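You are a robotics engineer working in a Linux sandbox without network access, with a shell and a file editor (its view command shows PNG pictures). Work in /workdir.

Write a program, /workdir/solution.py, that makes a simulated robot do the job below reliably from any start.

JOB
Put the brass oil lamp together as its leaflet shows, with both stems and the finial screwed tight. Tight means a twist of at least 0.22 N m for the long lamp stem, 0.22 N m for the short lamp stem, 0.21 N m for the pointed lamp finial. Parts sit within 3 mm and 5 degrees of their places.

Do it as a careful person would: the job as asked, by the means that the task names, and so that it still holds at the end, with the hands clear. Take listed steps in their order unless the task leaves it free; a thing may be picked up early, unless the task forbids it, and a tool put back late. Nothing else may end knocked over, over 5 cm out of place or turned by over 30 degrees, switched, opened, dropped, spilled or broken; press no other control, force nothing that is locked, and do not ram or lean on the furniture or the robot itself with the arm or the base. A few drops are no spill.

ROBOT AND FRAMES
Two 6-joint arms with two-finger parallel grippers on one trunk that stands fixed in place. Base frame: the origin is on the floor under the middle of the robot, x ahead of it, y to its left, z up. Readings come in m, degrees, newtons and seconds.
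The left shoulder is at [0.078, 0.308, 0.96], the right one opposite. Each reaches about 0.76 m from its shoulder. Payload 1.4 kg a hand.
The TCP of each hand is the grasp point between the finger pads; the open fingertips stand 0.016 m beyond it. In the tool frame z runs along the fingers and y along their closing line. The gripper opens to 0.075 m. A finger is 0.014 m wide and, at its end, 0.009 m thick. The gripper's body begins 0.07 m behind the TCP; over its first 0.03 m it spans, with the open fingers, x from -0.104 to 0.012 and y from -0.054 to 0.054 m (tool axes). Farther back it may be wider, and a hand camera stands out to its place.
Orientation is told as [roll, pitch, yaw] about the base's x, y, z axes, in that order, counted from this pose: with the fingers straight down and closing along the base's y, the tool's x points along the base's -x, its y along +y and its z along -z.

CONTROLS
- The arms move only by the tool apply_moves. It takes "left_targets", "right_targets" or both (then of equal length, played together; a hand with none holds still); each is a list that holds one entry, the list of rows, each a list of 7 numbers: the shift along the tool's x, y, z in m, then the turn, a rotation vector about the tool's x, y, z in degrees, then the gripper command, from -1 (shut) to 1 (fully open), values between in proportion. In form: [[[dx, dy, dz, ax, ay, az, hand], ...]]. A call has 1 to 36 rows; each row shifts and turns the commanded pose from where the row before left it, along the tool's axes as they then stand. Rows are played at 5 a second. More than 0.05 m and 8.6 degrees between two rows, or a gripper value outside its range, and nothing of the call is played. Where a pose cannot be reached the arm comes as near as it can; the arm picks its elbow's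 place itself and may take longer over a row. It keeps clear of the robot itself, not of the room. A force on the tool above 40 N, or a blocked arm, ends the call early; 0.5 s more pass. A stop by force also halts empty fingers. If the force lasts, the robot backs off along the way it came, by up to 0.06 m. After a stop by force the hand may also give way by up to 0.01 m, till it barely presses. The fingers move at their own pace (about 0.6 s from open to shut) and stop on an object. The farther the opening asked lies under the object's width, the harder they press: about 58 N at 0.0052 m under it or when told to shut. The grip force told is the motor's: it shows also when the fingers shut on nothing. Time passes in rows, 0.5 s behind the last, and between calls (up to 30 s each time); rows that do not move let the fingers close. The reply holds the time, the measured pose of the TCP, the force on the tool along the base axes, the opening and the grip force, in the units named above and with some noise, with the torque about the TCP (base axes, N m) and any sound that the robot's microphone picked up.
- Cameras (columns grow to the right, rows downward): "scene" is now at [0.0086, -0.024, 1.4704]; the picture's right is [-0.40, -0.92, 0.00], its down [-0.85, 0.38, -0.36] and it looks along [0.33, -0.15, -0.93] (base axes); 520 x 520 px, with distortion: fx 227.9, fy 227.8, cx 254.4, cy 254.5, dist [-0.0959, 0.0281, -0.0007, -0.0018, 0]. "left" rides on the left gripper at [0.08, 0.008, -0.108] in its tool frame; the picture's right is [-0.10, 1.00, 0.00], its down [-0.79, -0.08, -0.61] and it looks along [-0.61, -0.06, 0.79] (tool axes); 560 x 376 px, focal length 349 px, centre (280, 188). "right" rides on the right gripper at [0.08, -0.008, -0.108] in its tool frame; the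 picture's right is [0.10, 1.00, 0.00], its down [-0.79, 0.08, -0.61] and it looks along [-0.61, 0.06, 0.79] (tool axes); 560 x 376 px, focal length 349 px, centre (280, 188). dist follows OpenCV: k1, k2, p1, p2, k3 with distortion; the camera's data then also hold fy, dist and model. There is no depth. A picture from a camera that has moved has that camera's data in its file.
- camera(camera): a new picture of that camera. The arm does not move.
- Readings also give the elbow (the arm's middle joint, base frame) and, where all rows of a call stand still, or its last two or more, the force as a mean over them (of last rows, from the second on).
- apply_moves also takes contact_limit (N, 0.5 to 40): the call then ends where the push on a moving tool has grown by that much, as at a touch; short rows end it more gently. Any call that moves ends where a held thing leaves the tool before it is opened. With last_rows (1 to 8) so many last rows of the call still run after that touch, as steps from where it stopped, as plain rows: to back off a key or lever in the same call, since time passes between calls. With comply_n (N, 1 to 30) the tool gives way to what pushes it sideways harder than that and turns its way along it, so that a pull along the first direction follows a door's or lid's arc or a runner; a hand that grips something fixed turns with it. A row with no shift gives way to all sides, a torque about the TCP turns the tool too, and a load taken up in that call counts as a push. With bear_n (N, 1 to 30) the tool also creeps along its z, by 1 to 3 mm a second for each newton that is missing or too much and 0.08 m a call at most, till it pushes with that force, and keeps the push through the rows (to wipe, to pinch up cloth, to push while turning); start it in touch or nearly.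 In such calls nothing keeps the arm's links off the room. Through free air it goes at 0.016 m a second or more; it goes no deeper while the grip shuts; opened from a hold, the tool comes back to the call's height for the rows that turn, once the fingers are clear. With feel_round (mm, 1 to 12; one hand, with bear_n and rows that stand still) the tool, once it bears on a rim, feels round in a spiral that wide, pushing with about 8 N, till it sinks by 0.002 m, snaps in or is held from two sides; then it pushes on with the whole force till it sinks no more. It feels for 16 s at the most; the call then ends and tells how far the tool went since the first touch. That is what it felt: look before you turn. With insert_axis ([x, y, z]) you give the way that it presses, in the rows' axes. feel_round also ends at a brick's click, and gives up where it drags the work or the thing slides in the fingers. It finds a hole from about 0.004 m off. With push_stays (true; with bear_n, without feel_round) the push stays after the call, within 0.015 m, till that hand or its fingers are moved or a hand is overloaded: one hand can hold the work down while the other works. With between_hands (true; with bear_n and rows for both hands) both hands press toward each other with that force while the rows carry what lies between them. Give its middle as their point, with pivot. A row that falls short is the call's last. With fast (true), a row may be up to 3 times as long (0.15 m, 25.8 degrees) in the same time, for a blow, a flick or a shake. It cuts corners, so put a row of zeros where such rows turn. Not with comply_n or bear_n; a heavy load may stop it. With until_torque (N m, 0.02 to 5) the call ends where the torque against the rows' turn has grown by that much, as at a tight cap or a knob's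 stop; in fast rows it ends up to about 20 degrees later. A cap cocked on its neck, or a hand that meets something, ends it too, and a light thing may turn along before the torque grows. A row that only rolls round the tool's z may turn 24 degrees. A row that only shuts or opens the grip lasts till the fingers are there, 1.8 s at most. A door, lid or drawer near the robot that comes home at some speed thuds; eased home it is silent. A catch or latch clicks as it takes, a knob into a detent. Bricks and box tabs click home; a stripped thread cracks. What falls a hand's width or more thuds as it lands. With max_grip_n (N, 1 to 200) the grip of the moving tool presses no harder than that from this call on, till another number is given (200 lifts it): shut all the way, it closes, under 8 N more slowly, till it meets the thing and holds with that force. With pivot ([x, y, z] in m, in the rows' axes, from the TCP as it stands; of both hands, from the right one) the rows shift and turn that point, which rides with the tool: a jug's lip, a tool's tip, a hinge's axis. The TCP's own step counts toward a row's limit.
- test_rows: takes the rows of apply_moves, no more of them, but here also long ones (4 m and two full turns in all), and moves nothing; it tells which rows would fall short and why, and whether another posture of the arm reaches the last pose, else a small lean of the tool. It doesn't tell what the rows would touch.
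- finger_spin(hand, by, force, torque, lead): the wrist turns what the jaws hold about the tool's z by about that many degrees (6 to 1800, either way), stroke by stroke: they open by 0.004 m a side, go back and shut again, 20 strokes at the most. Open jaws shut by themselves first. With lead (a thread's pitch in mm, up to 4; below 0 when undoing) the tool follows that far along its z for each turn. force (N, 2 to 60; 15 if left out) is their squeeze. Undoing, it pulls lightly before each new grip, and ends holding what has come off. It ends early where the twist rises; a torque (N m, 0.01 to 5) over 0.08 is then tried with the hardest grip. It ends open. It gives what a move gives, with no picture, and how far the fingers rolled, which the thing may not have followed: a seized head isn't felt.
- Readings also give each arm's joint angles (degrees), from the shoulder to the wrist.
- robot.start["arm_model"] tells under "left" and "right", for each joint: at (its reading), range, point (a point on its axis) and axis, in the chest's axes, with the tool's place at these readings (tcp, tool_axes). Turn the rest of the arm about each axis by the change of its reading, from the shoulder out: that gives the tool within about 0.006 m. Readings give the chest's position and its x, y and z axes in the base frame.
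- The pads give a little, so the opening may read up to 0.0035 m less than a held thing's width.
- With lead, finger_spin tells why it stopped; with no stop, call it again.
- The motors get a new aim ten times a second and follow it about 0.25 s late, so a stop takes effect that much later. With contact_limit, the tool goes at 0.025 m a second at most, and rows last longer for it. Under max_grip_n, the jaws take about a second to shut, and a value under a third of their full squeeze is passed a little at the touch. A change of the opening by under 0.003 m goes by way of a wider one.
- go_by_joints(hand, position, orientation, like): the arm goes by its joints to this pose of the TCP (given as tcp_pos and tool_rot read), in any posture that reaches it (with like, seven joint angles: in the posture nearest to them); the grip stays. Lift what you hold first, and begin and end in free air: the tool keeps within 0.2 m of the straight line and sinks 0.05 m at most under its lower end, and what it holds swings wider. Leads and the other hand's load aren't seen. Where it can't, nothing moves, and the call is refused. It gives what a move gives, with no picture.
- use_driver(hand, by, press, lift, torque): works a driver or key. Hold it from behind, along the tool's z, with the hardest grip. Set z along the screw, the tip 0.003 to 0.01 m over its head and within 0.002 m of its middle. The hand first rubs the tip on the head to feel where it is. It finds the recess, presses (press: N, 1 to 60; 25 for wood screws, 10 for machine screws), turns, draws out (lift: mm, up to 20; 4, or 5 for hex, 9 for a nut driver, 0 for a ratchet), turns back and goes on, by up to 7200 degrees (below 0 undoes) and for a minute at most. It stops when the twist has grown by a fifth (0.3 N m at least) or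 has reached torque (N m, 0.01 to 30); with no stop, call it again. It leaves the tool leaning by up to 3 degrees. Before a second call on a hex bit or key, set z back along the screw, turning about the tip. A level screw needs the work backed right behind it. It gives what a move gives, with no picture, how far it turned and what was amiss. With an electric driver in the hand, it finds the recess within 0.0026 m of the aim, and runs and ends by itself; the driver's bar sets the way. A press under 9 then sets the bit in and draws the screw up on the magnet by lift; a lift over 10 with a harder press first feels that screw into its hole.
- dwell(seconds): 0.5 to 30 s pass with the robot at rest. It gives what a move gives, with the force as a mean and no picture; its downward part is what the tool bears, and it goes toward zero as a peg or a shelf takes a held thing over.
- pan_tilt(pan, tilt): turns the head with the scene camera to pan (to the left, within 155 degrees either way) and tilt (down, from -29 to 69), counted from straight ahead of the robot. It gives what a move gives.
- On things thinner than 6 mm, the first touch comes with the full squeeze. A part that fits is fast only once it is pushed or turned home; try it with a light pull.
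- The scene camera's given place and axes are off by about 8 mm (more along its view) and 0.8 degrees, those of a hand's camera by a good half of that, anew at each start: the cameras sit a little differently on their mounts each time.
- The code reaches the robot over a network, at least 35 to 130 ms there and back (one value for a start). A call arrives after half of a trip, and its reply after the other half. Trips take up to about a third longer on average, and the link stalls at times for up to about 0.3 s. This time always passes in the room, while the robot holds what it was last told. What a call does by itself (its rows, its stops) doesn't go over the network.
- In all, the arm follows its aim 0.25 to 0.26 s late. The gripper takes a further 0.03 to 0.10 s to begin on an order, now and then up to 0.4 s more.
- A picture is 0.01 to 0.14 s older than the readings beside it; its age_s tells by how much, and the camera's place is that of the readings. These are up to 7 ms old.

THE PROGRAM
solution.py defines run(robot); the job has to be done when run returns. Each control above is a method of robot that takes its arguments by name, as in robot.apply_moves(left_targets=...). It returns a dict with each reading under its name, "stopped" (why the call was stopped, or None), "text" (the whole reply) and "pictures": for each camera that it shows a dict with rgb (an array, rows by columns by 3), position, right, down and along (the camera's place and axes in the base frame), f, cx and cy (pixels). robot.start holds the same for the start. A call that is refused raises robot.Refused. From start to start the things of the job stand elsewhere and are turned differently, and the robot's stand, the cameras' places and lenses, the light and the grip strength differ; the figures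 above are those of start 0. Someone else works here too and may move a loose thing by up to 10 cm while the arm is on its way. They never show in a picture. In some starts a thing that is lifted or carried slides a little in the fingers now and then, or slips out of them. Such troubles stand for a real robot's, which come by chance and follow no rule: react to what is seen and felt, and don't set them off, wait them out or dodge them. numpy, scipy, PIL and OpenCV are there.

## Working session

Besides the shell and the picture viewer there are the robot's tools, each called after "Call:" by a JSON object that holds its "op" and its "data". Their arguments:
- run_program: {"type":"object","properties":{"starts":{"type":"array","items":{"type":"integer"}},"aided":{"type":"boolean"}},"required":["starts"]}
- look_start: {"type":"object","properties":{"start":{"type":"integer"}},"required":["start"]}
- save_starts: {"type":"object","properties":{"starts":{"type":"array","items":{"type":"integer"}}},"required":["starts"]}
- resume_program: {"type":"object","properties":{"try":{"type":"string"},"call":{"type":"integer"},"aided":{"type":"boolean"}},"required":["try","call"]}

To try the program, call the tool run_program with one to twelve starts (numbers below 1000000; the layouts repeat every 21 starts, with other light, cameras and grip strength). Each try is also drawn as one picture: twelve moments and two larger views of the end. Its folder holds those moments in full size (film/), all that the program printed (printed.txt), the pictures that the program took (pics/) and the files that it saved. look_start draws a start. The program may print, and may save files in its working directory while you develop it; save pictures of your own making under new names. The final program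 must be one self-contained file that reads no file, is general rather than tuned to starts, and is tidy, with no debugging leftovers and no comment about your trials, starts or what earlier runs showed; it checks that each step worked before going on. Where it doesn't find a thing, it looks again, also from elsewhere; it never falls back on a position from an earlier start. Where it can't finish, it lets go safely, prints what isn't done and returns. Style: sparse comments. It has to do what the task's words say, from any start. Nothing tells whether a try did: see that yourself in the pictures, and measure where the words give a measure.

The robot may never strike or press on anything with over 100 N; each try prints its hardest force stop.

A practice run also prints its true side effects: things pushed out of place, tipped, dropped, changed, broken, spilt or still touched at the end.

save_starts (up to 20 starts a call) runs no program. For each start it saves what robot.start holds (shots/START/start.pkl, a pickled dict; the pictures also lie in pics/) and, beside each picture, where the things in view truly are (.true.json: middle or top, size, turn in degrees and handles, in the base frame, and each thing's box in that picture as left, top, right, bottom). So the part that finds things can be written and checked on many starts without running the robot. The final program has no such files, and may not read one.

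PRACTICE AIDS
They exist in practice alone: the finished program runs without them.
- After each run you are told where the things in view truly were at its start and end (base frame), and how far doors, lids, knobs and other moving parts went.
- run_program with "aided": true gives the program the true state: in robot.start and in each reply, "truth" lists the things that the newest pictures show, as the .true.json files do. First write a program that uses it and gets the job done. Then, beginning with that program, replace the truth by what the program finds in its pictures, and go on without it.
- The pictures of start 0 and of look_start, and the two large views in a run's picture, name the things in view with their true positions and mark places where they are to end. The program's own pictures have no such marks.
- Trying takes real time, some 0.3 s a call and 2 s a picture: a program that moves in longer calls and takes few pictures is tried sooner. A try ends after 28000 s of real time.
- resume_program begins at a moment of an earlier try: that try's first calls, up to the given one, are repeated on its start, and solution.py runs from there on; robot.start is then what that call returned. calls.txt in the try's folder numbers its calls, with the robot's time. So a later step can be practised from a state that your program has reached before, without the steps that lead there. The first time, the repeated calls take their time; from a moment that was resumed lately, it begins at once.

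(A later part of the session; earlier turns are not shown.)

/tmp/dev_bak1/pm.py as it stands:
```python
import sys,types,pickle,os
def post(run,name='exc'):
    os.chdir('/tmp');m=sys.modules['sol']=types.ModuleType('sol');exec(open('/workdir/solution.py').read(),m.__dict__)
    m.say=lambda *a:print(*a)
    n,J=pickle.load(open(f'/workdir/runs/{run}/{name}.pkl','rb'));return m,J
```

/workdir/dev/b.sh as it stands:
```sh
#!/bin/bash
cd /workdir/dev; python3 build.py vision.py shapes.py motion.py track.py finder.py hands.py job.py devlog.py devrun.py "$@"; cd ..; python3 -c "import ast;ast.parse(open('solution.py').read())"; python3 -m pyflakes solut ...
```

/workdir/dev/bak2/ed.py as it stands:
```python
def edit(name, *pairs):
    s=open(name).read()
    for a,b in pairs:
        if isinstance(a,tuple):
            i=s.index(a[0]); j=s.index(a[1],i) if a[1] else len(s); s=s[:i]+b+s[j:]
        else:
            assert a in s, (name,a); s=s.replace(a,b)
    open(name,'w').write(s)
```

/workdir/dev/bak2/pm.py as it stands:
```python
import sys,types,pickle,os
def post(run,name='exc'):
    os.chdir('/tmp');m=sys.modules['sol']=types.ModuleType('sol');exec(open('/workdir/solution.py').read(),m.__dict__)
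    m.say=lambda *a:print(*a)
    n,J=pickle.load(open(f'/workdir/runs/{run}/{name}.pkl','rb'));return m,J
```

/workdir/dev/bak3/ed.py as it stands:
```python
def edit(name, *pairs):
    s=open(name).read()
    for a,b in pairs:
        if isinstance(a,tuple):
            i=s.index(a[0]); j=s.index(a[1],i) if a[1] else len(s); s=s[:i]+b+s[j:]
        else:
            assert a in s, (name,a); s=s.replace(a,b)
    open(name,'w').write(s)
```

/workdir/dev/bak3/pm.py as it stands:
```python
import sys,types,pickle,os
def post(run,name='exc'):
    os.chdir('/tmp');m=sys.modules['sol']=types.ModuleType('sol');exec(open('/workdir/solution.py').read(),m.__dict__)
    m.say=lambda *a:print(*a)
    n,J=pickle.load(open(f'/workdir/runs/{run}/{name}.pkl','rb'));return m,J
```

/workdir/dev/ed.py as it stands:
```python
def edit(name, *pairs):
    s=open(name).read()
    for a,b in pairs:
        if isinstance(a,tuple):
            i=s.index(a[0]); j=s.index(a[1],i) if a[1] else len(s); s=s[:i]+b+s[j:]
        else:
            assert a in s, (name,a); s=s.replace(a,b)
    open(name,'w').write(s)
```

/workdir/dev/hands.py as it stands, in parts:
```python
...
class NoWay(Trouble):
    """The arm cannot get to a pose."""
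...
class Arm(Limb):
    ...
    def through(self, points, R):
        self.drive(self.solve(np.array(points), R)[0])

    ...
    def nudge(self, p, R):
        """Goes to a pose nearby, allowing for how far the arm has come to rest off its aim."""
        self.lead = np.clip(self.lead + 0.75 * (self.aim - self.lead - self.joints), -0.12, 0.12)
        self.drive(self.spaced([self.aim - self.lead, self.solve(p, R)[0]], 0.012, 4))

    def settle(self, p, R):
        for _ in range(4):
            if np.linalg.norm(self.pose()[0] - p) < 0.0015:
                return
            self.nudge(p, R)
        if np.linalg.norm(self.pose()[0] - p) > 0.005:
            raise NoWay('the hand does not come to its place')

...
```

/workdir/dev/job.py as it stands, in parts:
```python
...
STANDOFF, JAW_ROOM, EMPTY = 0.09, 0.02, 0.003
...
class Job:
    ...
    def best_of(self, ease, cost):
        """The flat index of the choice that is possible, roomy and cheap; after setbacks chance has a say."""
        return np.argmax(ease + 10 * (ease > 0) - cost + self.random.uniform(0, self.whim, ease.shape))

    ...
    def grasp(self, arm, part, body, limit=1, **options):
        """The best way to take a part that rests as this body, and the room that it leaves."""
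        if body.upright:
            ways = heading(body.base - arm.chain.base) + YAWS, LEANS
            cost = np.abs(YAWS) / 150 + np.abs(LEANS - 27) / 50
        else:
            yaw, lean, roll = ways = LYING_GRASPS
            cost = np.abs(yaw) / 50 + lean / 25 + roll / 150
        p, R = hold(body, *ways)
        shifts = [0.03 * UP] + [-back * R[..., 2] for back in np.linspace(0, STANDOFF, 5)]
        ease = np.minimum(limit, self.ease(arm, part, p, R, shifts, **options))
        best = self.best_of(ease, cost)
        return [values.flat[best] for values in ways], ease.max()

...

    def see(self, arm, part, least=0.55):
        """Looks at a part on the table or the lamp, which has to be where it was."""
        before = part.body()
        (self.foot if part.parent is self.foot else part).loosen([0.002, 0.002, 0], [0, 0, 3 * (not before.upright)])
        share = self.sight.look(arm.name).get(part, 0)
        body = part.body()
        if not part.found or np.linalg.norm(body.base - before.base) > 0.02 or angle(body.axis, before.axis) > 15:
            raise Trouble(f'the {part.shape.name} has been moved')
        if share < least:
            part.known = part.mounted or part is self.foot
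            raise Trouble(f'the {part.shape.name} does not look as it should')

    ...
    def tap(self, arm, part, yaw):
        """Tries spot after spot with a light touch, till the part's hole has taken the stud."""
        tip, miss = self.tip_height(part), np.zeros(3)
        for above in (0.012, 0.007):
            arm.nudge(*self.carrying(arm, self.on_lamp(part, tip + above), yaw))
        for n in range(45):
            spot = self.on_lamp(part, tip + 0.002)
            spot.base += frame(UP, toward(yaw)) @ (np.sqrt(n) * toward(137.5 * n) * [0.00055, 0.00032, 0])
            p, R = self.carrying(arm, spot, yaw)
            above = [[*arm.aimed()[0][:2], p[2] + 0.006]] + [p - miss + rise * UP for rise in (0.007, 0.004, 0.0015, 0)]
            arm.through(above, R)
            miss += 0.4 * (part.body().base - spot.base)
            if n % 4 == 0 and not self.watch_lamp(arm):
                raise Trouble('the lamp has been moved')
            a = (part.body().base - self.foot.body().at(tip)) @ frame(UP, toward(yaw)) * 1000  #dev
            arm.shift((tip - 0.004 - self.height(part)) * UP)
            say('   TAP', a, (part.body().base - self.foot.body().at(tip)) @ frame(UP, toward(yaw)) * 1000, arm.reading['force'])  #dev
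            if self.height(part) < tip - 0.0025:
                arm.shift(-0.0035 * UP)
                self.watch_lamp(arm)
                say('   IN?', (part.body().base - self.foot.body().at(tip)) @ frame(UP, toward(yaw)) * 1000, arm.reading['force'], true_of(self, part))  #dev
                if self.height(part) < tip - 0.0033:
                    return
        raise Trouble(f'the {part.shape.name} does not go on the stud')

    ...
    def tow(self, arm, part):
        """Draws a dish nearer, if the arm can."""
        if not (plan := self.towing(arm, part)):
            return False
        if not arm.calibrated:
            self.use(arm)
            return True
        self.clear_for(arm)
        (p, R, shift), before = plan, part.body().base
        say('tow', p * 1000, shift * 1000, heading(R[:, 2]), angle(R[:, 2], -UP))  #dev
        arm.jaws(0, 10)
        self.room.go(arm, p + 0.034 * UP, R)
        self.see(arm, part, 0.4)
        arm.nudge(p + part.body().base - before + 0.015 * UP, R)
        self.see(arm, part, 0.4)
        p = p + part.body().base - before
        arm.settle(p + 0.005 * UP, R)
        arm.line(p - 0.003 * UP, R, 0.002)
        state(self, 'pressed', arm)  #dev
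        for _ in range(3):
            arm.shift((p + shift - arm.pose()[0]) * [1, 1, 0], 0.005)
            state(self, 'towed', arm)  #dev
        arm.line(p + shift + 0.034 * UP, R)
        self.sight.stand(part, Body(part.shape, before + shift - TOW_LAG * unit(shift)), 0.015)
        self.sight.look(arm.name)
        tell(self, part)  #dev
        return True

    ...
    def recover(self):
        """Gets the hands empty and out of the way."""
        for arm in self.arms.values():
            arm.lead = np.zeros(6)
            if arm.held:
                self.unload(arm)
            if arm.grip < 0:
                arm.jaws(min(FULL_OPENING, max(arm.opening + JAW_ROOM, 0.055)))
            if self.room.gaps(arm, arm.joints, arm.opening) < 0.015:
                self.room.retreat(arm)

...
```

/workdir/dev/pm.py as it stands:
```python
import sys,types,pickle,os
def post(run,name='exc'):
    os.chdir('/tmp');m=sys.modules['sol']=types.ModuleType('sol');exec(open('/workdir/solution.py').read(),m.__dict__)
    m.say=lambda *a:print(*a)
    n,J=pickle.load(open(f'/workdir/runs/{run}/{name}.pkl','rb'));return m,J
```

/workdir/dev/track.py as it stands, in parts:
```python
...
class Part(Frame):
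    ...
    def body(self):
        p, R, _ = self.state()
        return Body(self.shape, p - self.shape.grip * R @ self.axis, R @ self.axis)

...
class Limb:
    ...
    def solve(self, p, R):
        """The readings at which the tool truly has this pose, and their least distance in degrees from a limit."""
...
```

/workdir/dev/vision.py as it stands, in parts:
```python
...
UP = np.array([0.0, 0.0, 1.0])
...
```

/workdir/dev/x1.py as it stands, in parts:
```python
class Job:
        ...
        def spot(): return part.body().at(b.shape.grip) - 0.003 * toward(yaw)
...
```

```bash
cd /workdir/dev; python3 t12.py 029_start14 370 410 | grep -v ^CP | cut -c1-170; sed -n '/CHECKPOINT drip/,/CHECKPOINT long/p' ../runs/029_start15/log.txt | cut -c1-220 | head -30; python3 t12.py 029_start15 20 34 | grep -v ^CP | cut -c1-170
```

```text
371 17 cmd [16.6 38.2 25.7 86.9  1.1 -0.8] [ 527.5 -157.5 1047.6] meas-cmd [ 0.4 -0.4  0.7 -0.1 -0.2 -0.4] [-2.5  2.2 -0.2]  time_s: 647.5
374 4 cmd [16.3 43.8 16.  93.4  1.3 -0.6] [ 528.9 -159.1 1043.2] meas-cmd [ 0.3  1.2 -2.3  1.4 -0.3 -0.6] [-0.5  1.6 -0.3]  time_s: 649.7
375 4 cmd [16.4 41.1 22.  89.9  1.3 -0.3] [ 527.5 -159.  1038.5] meas-cmd [ 0.4  1.2 -1.8  1.7 -0.2 -1. ] [-2.3  1.2 -2.5]  time_s: 651.1
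376 5 cmd [16.4 39.9 25.6 87.6  1.3 -0.3] [ 527.3 -159.  1033.4] meas-cmd [ 0.3  1.2 -2.1  1.7 -0.2 -0.7] [-1.4  1.3 -0.9]  time_s: 652.6
378 4 cmd [16.4 38.9 28.3 85.9  1.3 -0.3] [ 527.2 -159.1 1028.9] meas-cmd [ 0.4  0.7 -1.8  1.4 -0.2 -0.7] [-1.4  1.8  2.1]  time_s: 654.5
379 6 cmd [16.5 44.8 16.  94.1  0.9 -0.3] [ 527.4 -158.5 1034.6] meas-cmd [ 0.4  1.2 -2.7  1.6  0.  -0.7] [-0.7  2.6  1.2]  time_s: 656.3
380 4 cmd [16.6 42.2 22.5 90.1  0.9 -0.3] [ 527.  -158.6 1026.9] meas-cmd [ 0.4  0.8 -2.5  1.5 -0.  -0.6] [-0.7  3.1  3.9]  time_s: 657.7
381 5 cmd [16.4 44.8 16.  94.   1.  -0.4] [ 528.  -159.4 1034.1] meas-cmd [ 0.4  0.8 -1.3  1.1 -0.1 -0.5] [-1.8  2.5 -1.8]  time_s: 659.3
382 4 cmd [16.4 43.3 19.8 91.7  1.  -0.4] [ 527.8 -159.4 1030. ] meas-cmd [ 0.5  0.8 -1.9  1.4 -0.1 -0.5] [-1.8  3.   1.6]  time_s: 660.7
383 5 cmd [16.5 44.8 16.  94.   1.  -0.3] [ 527.8 -158.9 1034.3] meas-cmd [ 0.4  1.4 -3.   1.8 -0.1 -0.6] [-0.6  3.1  1.1]  time_s: 662.2
384 4 cmd [16.5 42.4 22.2 90.2  1.  -0.3] [ 527.4 -158.9 1027. ] meas-cmd [ 0.4  0.8 -2.4  1.4 -0.  -0.6] [-0.5  3.   4.2]  time_s: 663.6
385 5 cmd [16.4 44.6 16.3 93.9  1.  -0.4] [ 527.5 -159.9 1034.6] meas-cmd [ 0.4  0.3 -0.4  0.9 -0.1 -0.5] [-3.2  2.2 -1.4]  time_s: 665.2
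387 4 cmd [16.4 42.7 21.1 91.   1.  -0.4] [ 527.2 -159.9 1029.2] meas-cmd [ 0.4  0.6 -1.7  1.4 -0.1 -0.4] [-2.1  2.   2.4]  time_s: 667.1
388 5 cmd [16.3 45.  16.  94.6  1.  -0.5] [ 526.1 -161.2 1031.9] meas-cmd [ 0.4  0.1 -0.3  0.7 -0.1 -0.4] [-2.8  2.3 -0. ]  time_s: 668.7
389 4 cmd [16.3 43.6 19.4 92.6  1.  -0.5] [ 525.9 -161.3 1028.2] meas-cmd [ 0.5  1.1 -3.   2.2 -0.1 -0.4] [-2.7  3.5  3.2]  time_s: 670.1
390 5 cmd [16.4 45.  16.  94.7  0.9 -0.4] [ 525.5 -160.4 1032.3] meas-cmd [ 0.4  0.3 -0.6  0.8 -0.  -0.5] [-2.6  2.6  0. ]  time_s: 671.6
391 4 cmd [16.4 43.5 19.8 92.4  0.9 -0.4] [ 525.3 -160.4 1028.1] meas-cmd [ 0.5  0.4 -1.7  1.4 -0.  -0.5] [-2.6  3.1  3.2]  time_s: 673.1
392 5 cmd [16.2 45.  16.  94.7  1.  -0.6] [ 526.1 -161.9 1032.2] meas-cmd [ 0.5  0.6 -1.2  1.1 -0.1 -0.3] [-2.4  3.4 -0.1]  time_s: 674.7
393 4 cmd [16.2 43.5 19.6 92.5  1.  -0.6] [ 525.9 -161.9 1028.3] meas-cmd [ 0.4  0.2 -1.2  0.9 -0.1 -0.4] [-2.1  2.8  3.2]  time_s: 676.0
394 5 cmd [16.3 45.1 16.  94.5  1.  -0.5] [ 526.5 -161.  1031.2] meas-cmd [ 0.5  0.  -0.2  0.5  0.  -0.4] [-2.7  3.6  0.7]  time_s: 677.6
396 4 cmd [16.3 43.5 20.2 92.   1.  -0.5] [ 526.3 -161.  1026.6] meas-cmd [ 0.5 -0.4 -0.2  0.3  0.1 -0.4] [-2.4  3.6  4.2]  time_s: 679.5
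397 5 cmd [16.4 45.1 16.  95.   0.9 -0.5] [ 524.6 -161.1 1031.2] meas-cmd [ 0.6  0.8 -1.8  1.7  0.1 -0.4] [-3.8  3.7  0.8]  time_s: 681.0
398 4 cmd [16.4 43.5 19.9 92.6  0.9 -0.5] [ 524.4 -161.1 1027. ] meas-cmd [ 0.5  0.7 -2.5  2.   0.1 -0.4] [-3.3  3.2  4.2]  time_s: 682.4
399 5 cmd [16.2 45.3 16.  94.8  1.  -0.7] [ 526.1 -162.2 1029.8] meas-cmd [ 0.5  2.  -4.5  2.8  0.  -0.2] [-1.6  3.8  2.1]  time_s: 684.0
400 4 cmd [16.2 43.8 19.8 92.5  1.  -0.7] [ 525.9 -162.3 1025.6] meas-cmd [ 0.5  0.8 -2.8  1.7  0.  -0.2] [-1.6  4.1  5.3]  time_s: 685.4
401 5 cmd [16.4 45.3 16.  94.8  0.9 -0.5] [ 525.6 -160.5 1029.8] meas-cmd [ 0.5  1.7 -3.7  2.4  0.1 -0.4] [-2.   3.8  2. ]  time_s: 687.0
402 4 cmd [16.4 43.8 19.7 92.6  0.9 -0.5] [ 525.4 -160.5 1025.7] meas-cmd [ 0.4  1.8 -4.7  3.   0.1 -0.5] [-1.4  3.2  5.4]  time_s: 688.4
403 5 cmd [16.2 45.1 16.  94.9  1.  -0.7] [ 525.4 -162.3 1030.6] meas-cmd [ 0.5  1.6 -3.5  2.6  0.  -0.2] [-3.1  3.4  1.6]  time_s: 690.0
405 4 cmd [16.2 43.5 20.3 92.3  1.  -0.7] [ 525.2 -162.3 1025.9] meas-cmd [ 0.5  1.5 -4.2  3.   0.  -0.3] [-2.7  3.2  5.4]  time_s: 691.9
406 5 cmd [16.2 45.4 16.  94.7  1.  -0.6] [ 526.4 -162.2 1028.4] meas-cmd [ 0.4  0.7 -2.1  1.9  0.1 -0.4] [-3.7  2.6  3. ]  time_s: 693.5
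407 4 cmd [16.2 44.1 19.3 92.7  1.  -0.6] [ 526.3 -162.2 1024.8] meas-cmd [ 0.4  0.8 -3.   2.3  0.1 -0.4] [-3.5  2.7  6. ]  time_s: 694.9
408 5 cmd [16.3 45.3 16.  94.9  0.9 -0.5] [ 525.5 -161.2 1029.3] meas-cmd [ 0.5  0.3 -1.4  1.6  0.1 -0.5] [-4.5  3.2  2.3]  time_s: 696.5
409 4 cmd [16.3 43.9 19.5 92.8  0.9 -0.5] [ 525.3 -161.2 1025.5] meas-cmd [ 0.4 -0.  -1.4  1.5 -0.  -0.4] [-4.   2.3  5.7]  time_s: 697.9
410 5 cmd [16.1 45.4 16.  94.8  1.  -0.8] [ 526.7 -163.1 1028.5] meas-cmd [ 0.5  0.7 -2.2  2.1 -0.  -0.4] [-4.1  2.4  2.9]  time_s: 699.4
CHECKPOINT drip 19
[20] look scene [ 0.6 -0.4 -0.3] [ 0.1 -0.  -0.2] lamp 0.85/63 drip 0.90/82 long 0.76/36 bead 0.87/22 shor 0.85/28 oil  0.88/20 fini 0.97/22 
[21] look scene [ 0.1 -0.2  0.2] [0. 0. 0.] lamp 0.85/63 drip 0.91/82 long 0.80/36 bead 0.87/22 shor 0.82/28 oil  0.87/19 fini 0.97/22 
tow [ 710.8 -124.8  745.5] [-89.3  11.1  -0. ] 12.888796808641986 45.00000000000001
[24] look right [ 0.2 -0.2  0.5] [ 0.  -0.1 -0. ] drip 0.84/188 
[26] look right [ 0.1 -0.   0.3] [ 0.  -0.1 -0. ] drip 0.82/203 
TROUBLE the hand does not come to its place
  [31] TRUE MOVE round drip dish [0.784, -0.136, 0.744] [0.77, -0.135, 0.763] 26
  [32] TRUE MOVE round drip dish [0.77, -0.135, 0.763] [0.762, -0.138, 0.744] 0
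[33] look scene [ 0.  -0.2  0.1] [ 0.  0. -0.] lamp 0.84/53 long 0.80/36 bead 0.88/22 shor 0.92/11 fini 0.97/22 
[34] look scene [-0.  -0.1  0. ] [0. 0. 0.] lamp 0.83/54 long 0.81/36 bead 0.87/22 shor 0.94/11 fini 0.97/22 
tow [ 711.7 -123.3  745.3] [-89.3  11.   -0. ] 12.99915151487861 45.0
[37] look right [ 1.1 -0.1  3. ] [ 0.2 -0.6 -0.1] drip 0.47/185 
[39] look right [-0.1 -0.2 -0.3] [-0.   0.1  0. ] drip 0.86/204 
[44] pressed t=98 tcp [ 698.4 -126.2  751. ] aim- [-3.5  1.6 -8.9] [0.4 1.2 0.7] F [-5.8 -1.1  7.6] M [0.03, -0.1, 0.04] op 0.0 g 28.0
  [45] TRUE MOVE round drip dish [0.758, -0.138, 0.744] [0.674, -0.128, 0.744] 0
[45] towed t=102 tcp [ 612.6 -113.   752.2] aim- [-10.6   0.9 -10.1] [0.1 2.6 0.4] F [5.8 0.6 1.5] M [0.0, -0.02, 0.02] op 0.0 g 28.7
  [46] TRUE MOVE round drip dish [0.674, -0.128, 0.744] [0.67, -0.119, 0.744] 0
[46] towed t=104 tcp [ 606.  -112.5  752.4] aim- [-11.1  -0.2 -10.3] [0.1 2.7 0.3] F [6.2 0.7 1.6] M [0.04, -0.03, 0.06] op 0.0 g 28.9
[47] towed t=105 tcp [ 605.3 -113.3  752.5] aim- [-10.8  -0.6 -10.4] [0.  2.6 0.2] F [6.5 1.3 0.7] M [-0.01, -0.13, 0.01] op 0.0 g 28.6
[49] look right [ 3.3 -0.2 -0.2] [-0.2  0.1  0.2] lamp 0.96/149 drip 0.82/137 shor 0.93/141 
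      drip dish mid [ 667.3 -113.3  743. ] tilt [0. 0.] True true ([0.666, -0.112, 0.744], -22.0, 0)
[50] look scene [-0.  -0.2  0.2] [ 0.  0. -0.] lamp 0.80/15 drip 0.97/7 long 0.80/36 bead 0.88/22 shor 0.71/17 oil  0.92/11 fini 0.95/22 
pick drip dish right -15 (np.int64(40),)
[53] look right [-0.5  0.2 -0.4] [-0.1  0.1  0.1] lamp 0.95/25 drip 0.87/260 shor 0.89/83 oil  0.76/54 
[55] look right [-1.3 -0.3  0. ] [-0.1  0.2 -0.1] lamp 0.67/88 drip 0.81/320 shor 0.72/78 oil  0.66/56 
[57] look right [-1.1 -0.7 -0.4] [-0.2  0.2  0. ] lamp 0.48/76 drip 0.74/335 shor 0.82/43 oil  0.59/25 
[59] shut t=119 tcp [ 666.2 -113.1  750.7] aim- [-1.5 -0.1  0.3] [ 0.2 -0.  -0.1] F [-9.4 -1.8  1.7] M [-0.01, -0.18, -0.06] op 31.1 g 55.2
      in hand [-1.4  0.   0.7] lean 40.0 side -0.2 op 31.1
[61] look right [-1.4 -0.3 -0.4] [-0.2  0.4  0. ] drip 0.88/393 shor 0.65/73 oil  0.52/35 
22 2 cmd [ -4.1  34.5  71.7  55.1  18.2 -17.1] [ 509.  -292.4  870.1] meas-cmd [ 0.1  0.3 -0.4  0.1 -0.2  0.1] [ 1.4  0.6 -0.1]  time_s: 60.9
23 16 cmd [ 18.9  75.7  31.3  30.2  -3.3 -84.3] [ 716.  -131.9  773.9] meas-cmd [ 0.   0.1 -0.4  0.4  0.3  0.2] [0.1 1.3 0.7]  time_s: 64.7
25 4 cmd [ 19.   78.9  29.6  28.9  -3.6 -84.4] [ 716.7 -130.7  753.9] meas-cmd [ 0.  -0.3  0.   0.3  0.5  0.4] [-0.4  1.3  1.9]  time_s: 66.5
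27 3 cmd [ 19.1  80.8  28.3  28.3  -3.8 -84.5] [ 717.  -130.6  742.6] meas-cmd [ 0.1  0.1 -1.  -0.1 -0.1  0.3] [3.8 1.9 5.9]  time_s: 68.2
28 3 cmd [ 19.   80.3  29.6  28.2  -3.5 -84.5] [ 713.5 -131.7  738.9] meas-cmd [ 0.1 -0.4  0.4 -2.9 -0.5 -0.1] [ 8.1  2.2 10. ]  time_s: 69.3
29 3 cmd [ 19.   80.6  28.8  30.4  -3.1 -84.2] [ 709.2 -132.4  735.2] meas-cmd [ 0.  -0.1 -0.5 -2.9 -0.6 -0.5] [11.4  2.7 12.7]  time_s: 70.5
30 3 cmd [ 19.   80.4  29.4  30.9  -2.9 -83.9] [ 705.8 -132.8  732.1] meas-cmd [ 0.1 -0.1 -0.8 -3.1 -0.6 -0.8] [13.6  3.7 15.8]  time_s: 71.7
31 2 cmd [ 19.   80.4  29.4  30.9  -2.9 -83.9] [ 705.8 -132.8  732.1] meas-cmd [ 0.1 -0.1 -1.4 -5.7 -0.8 -1.4] [23.5  7.2 27.7]  time_s: 73.1
32 6 cmd [ 19.   73.   30.3  37.3  -2.9 -83.9] [ 706.  -132.5  792.3] meas-cmd [ 0.   0.5 -0.5  0.2 -0.4 -0.4] [ 0.2 -0.8 -2.7]  time_s: 74.8
```

```bash
cd /workdir/dev; cat > p7.py <<'E'
from ed import edit
edit('job.py',
("        best = self.best_of(ease, cost)\n        return [values", "        best = self.best_of(ease, cost - limit / 2)\n        return [values"),
("""            arm.through(above, R)
            miss += 0.4 * (part.body().base - spot.base)
""", """            if arm.solve(p + 0.004 * UP, R)[1] < -1:
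                raise NoWay(f'the {part.shape.name} is held too awkwardly')
            arm.through(above, R)
            miss = np.clip(miss + 0.4 * (part.body().base - spot.base), -0.006, 0.006)
"""),
("arm.settle(p + 0.005 * UP, R)", "arm.settle(p + 0.012 * UP, R)"),
("arm.nudge(p + part.body().base - before + 0.015 * UP, R)", "arm.nudge(p + part.body().base - before + 0.018 * UP, R)"),
("            if arm.grip < 0:\n", "            if arm.grip < 0 and arm.opening > EMPTY:\n"),
("least=0.55", "least=0.5"),
)
E
python3 p7.py; ./b.sh
```

```text
(no output)
```

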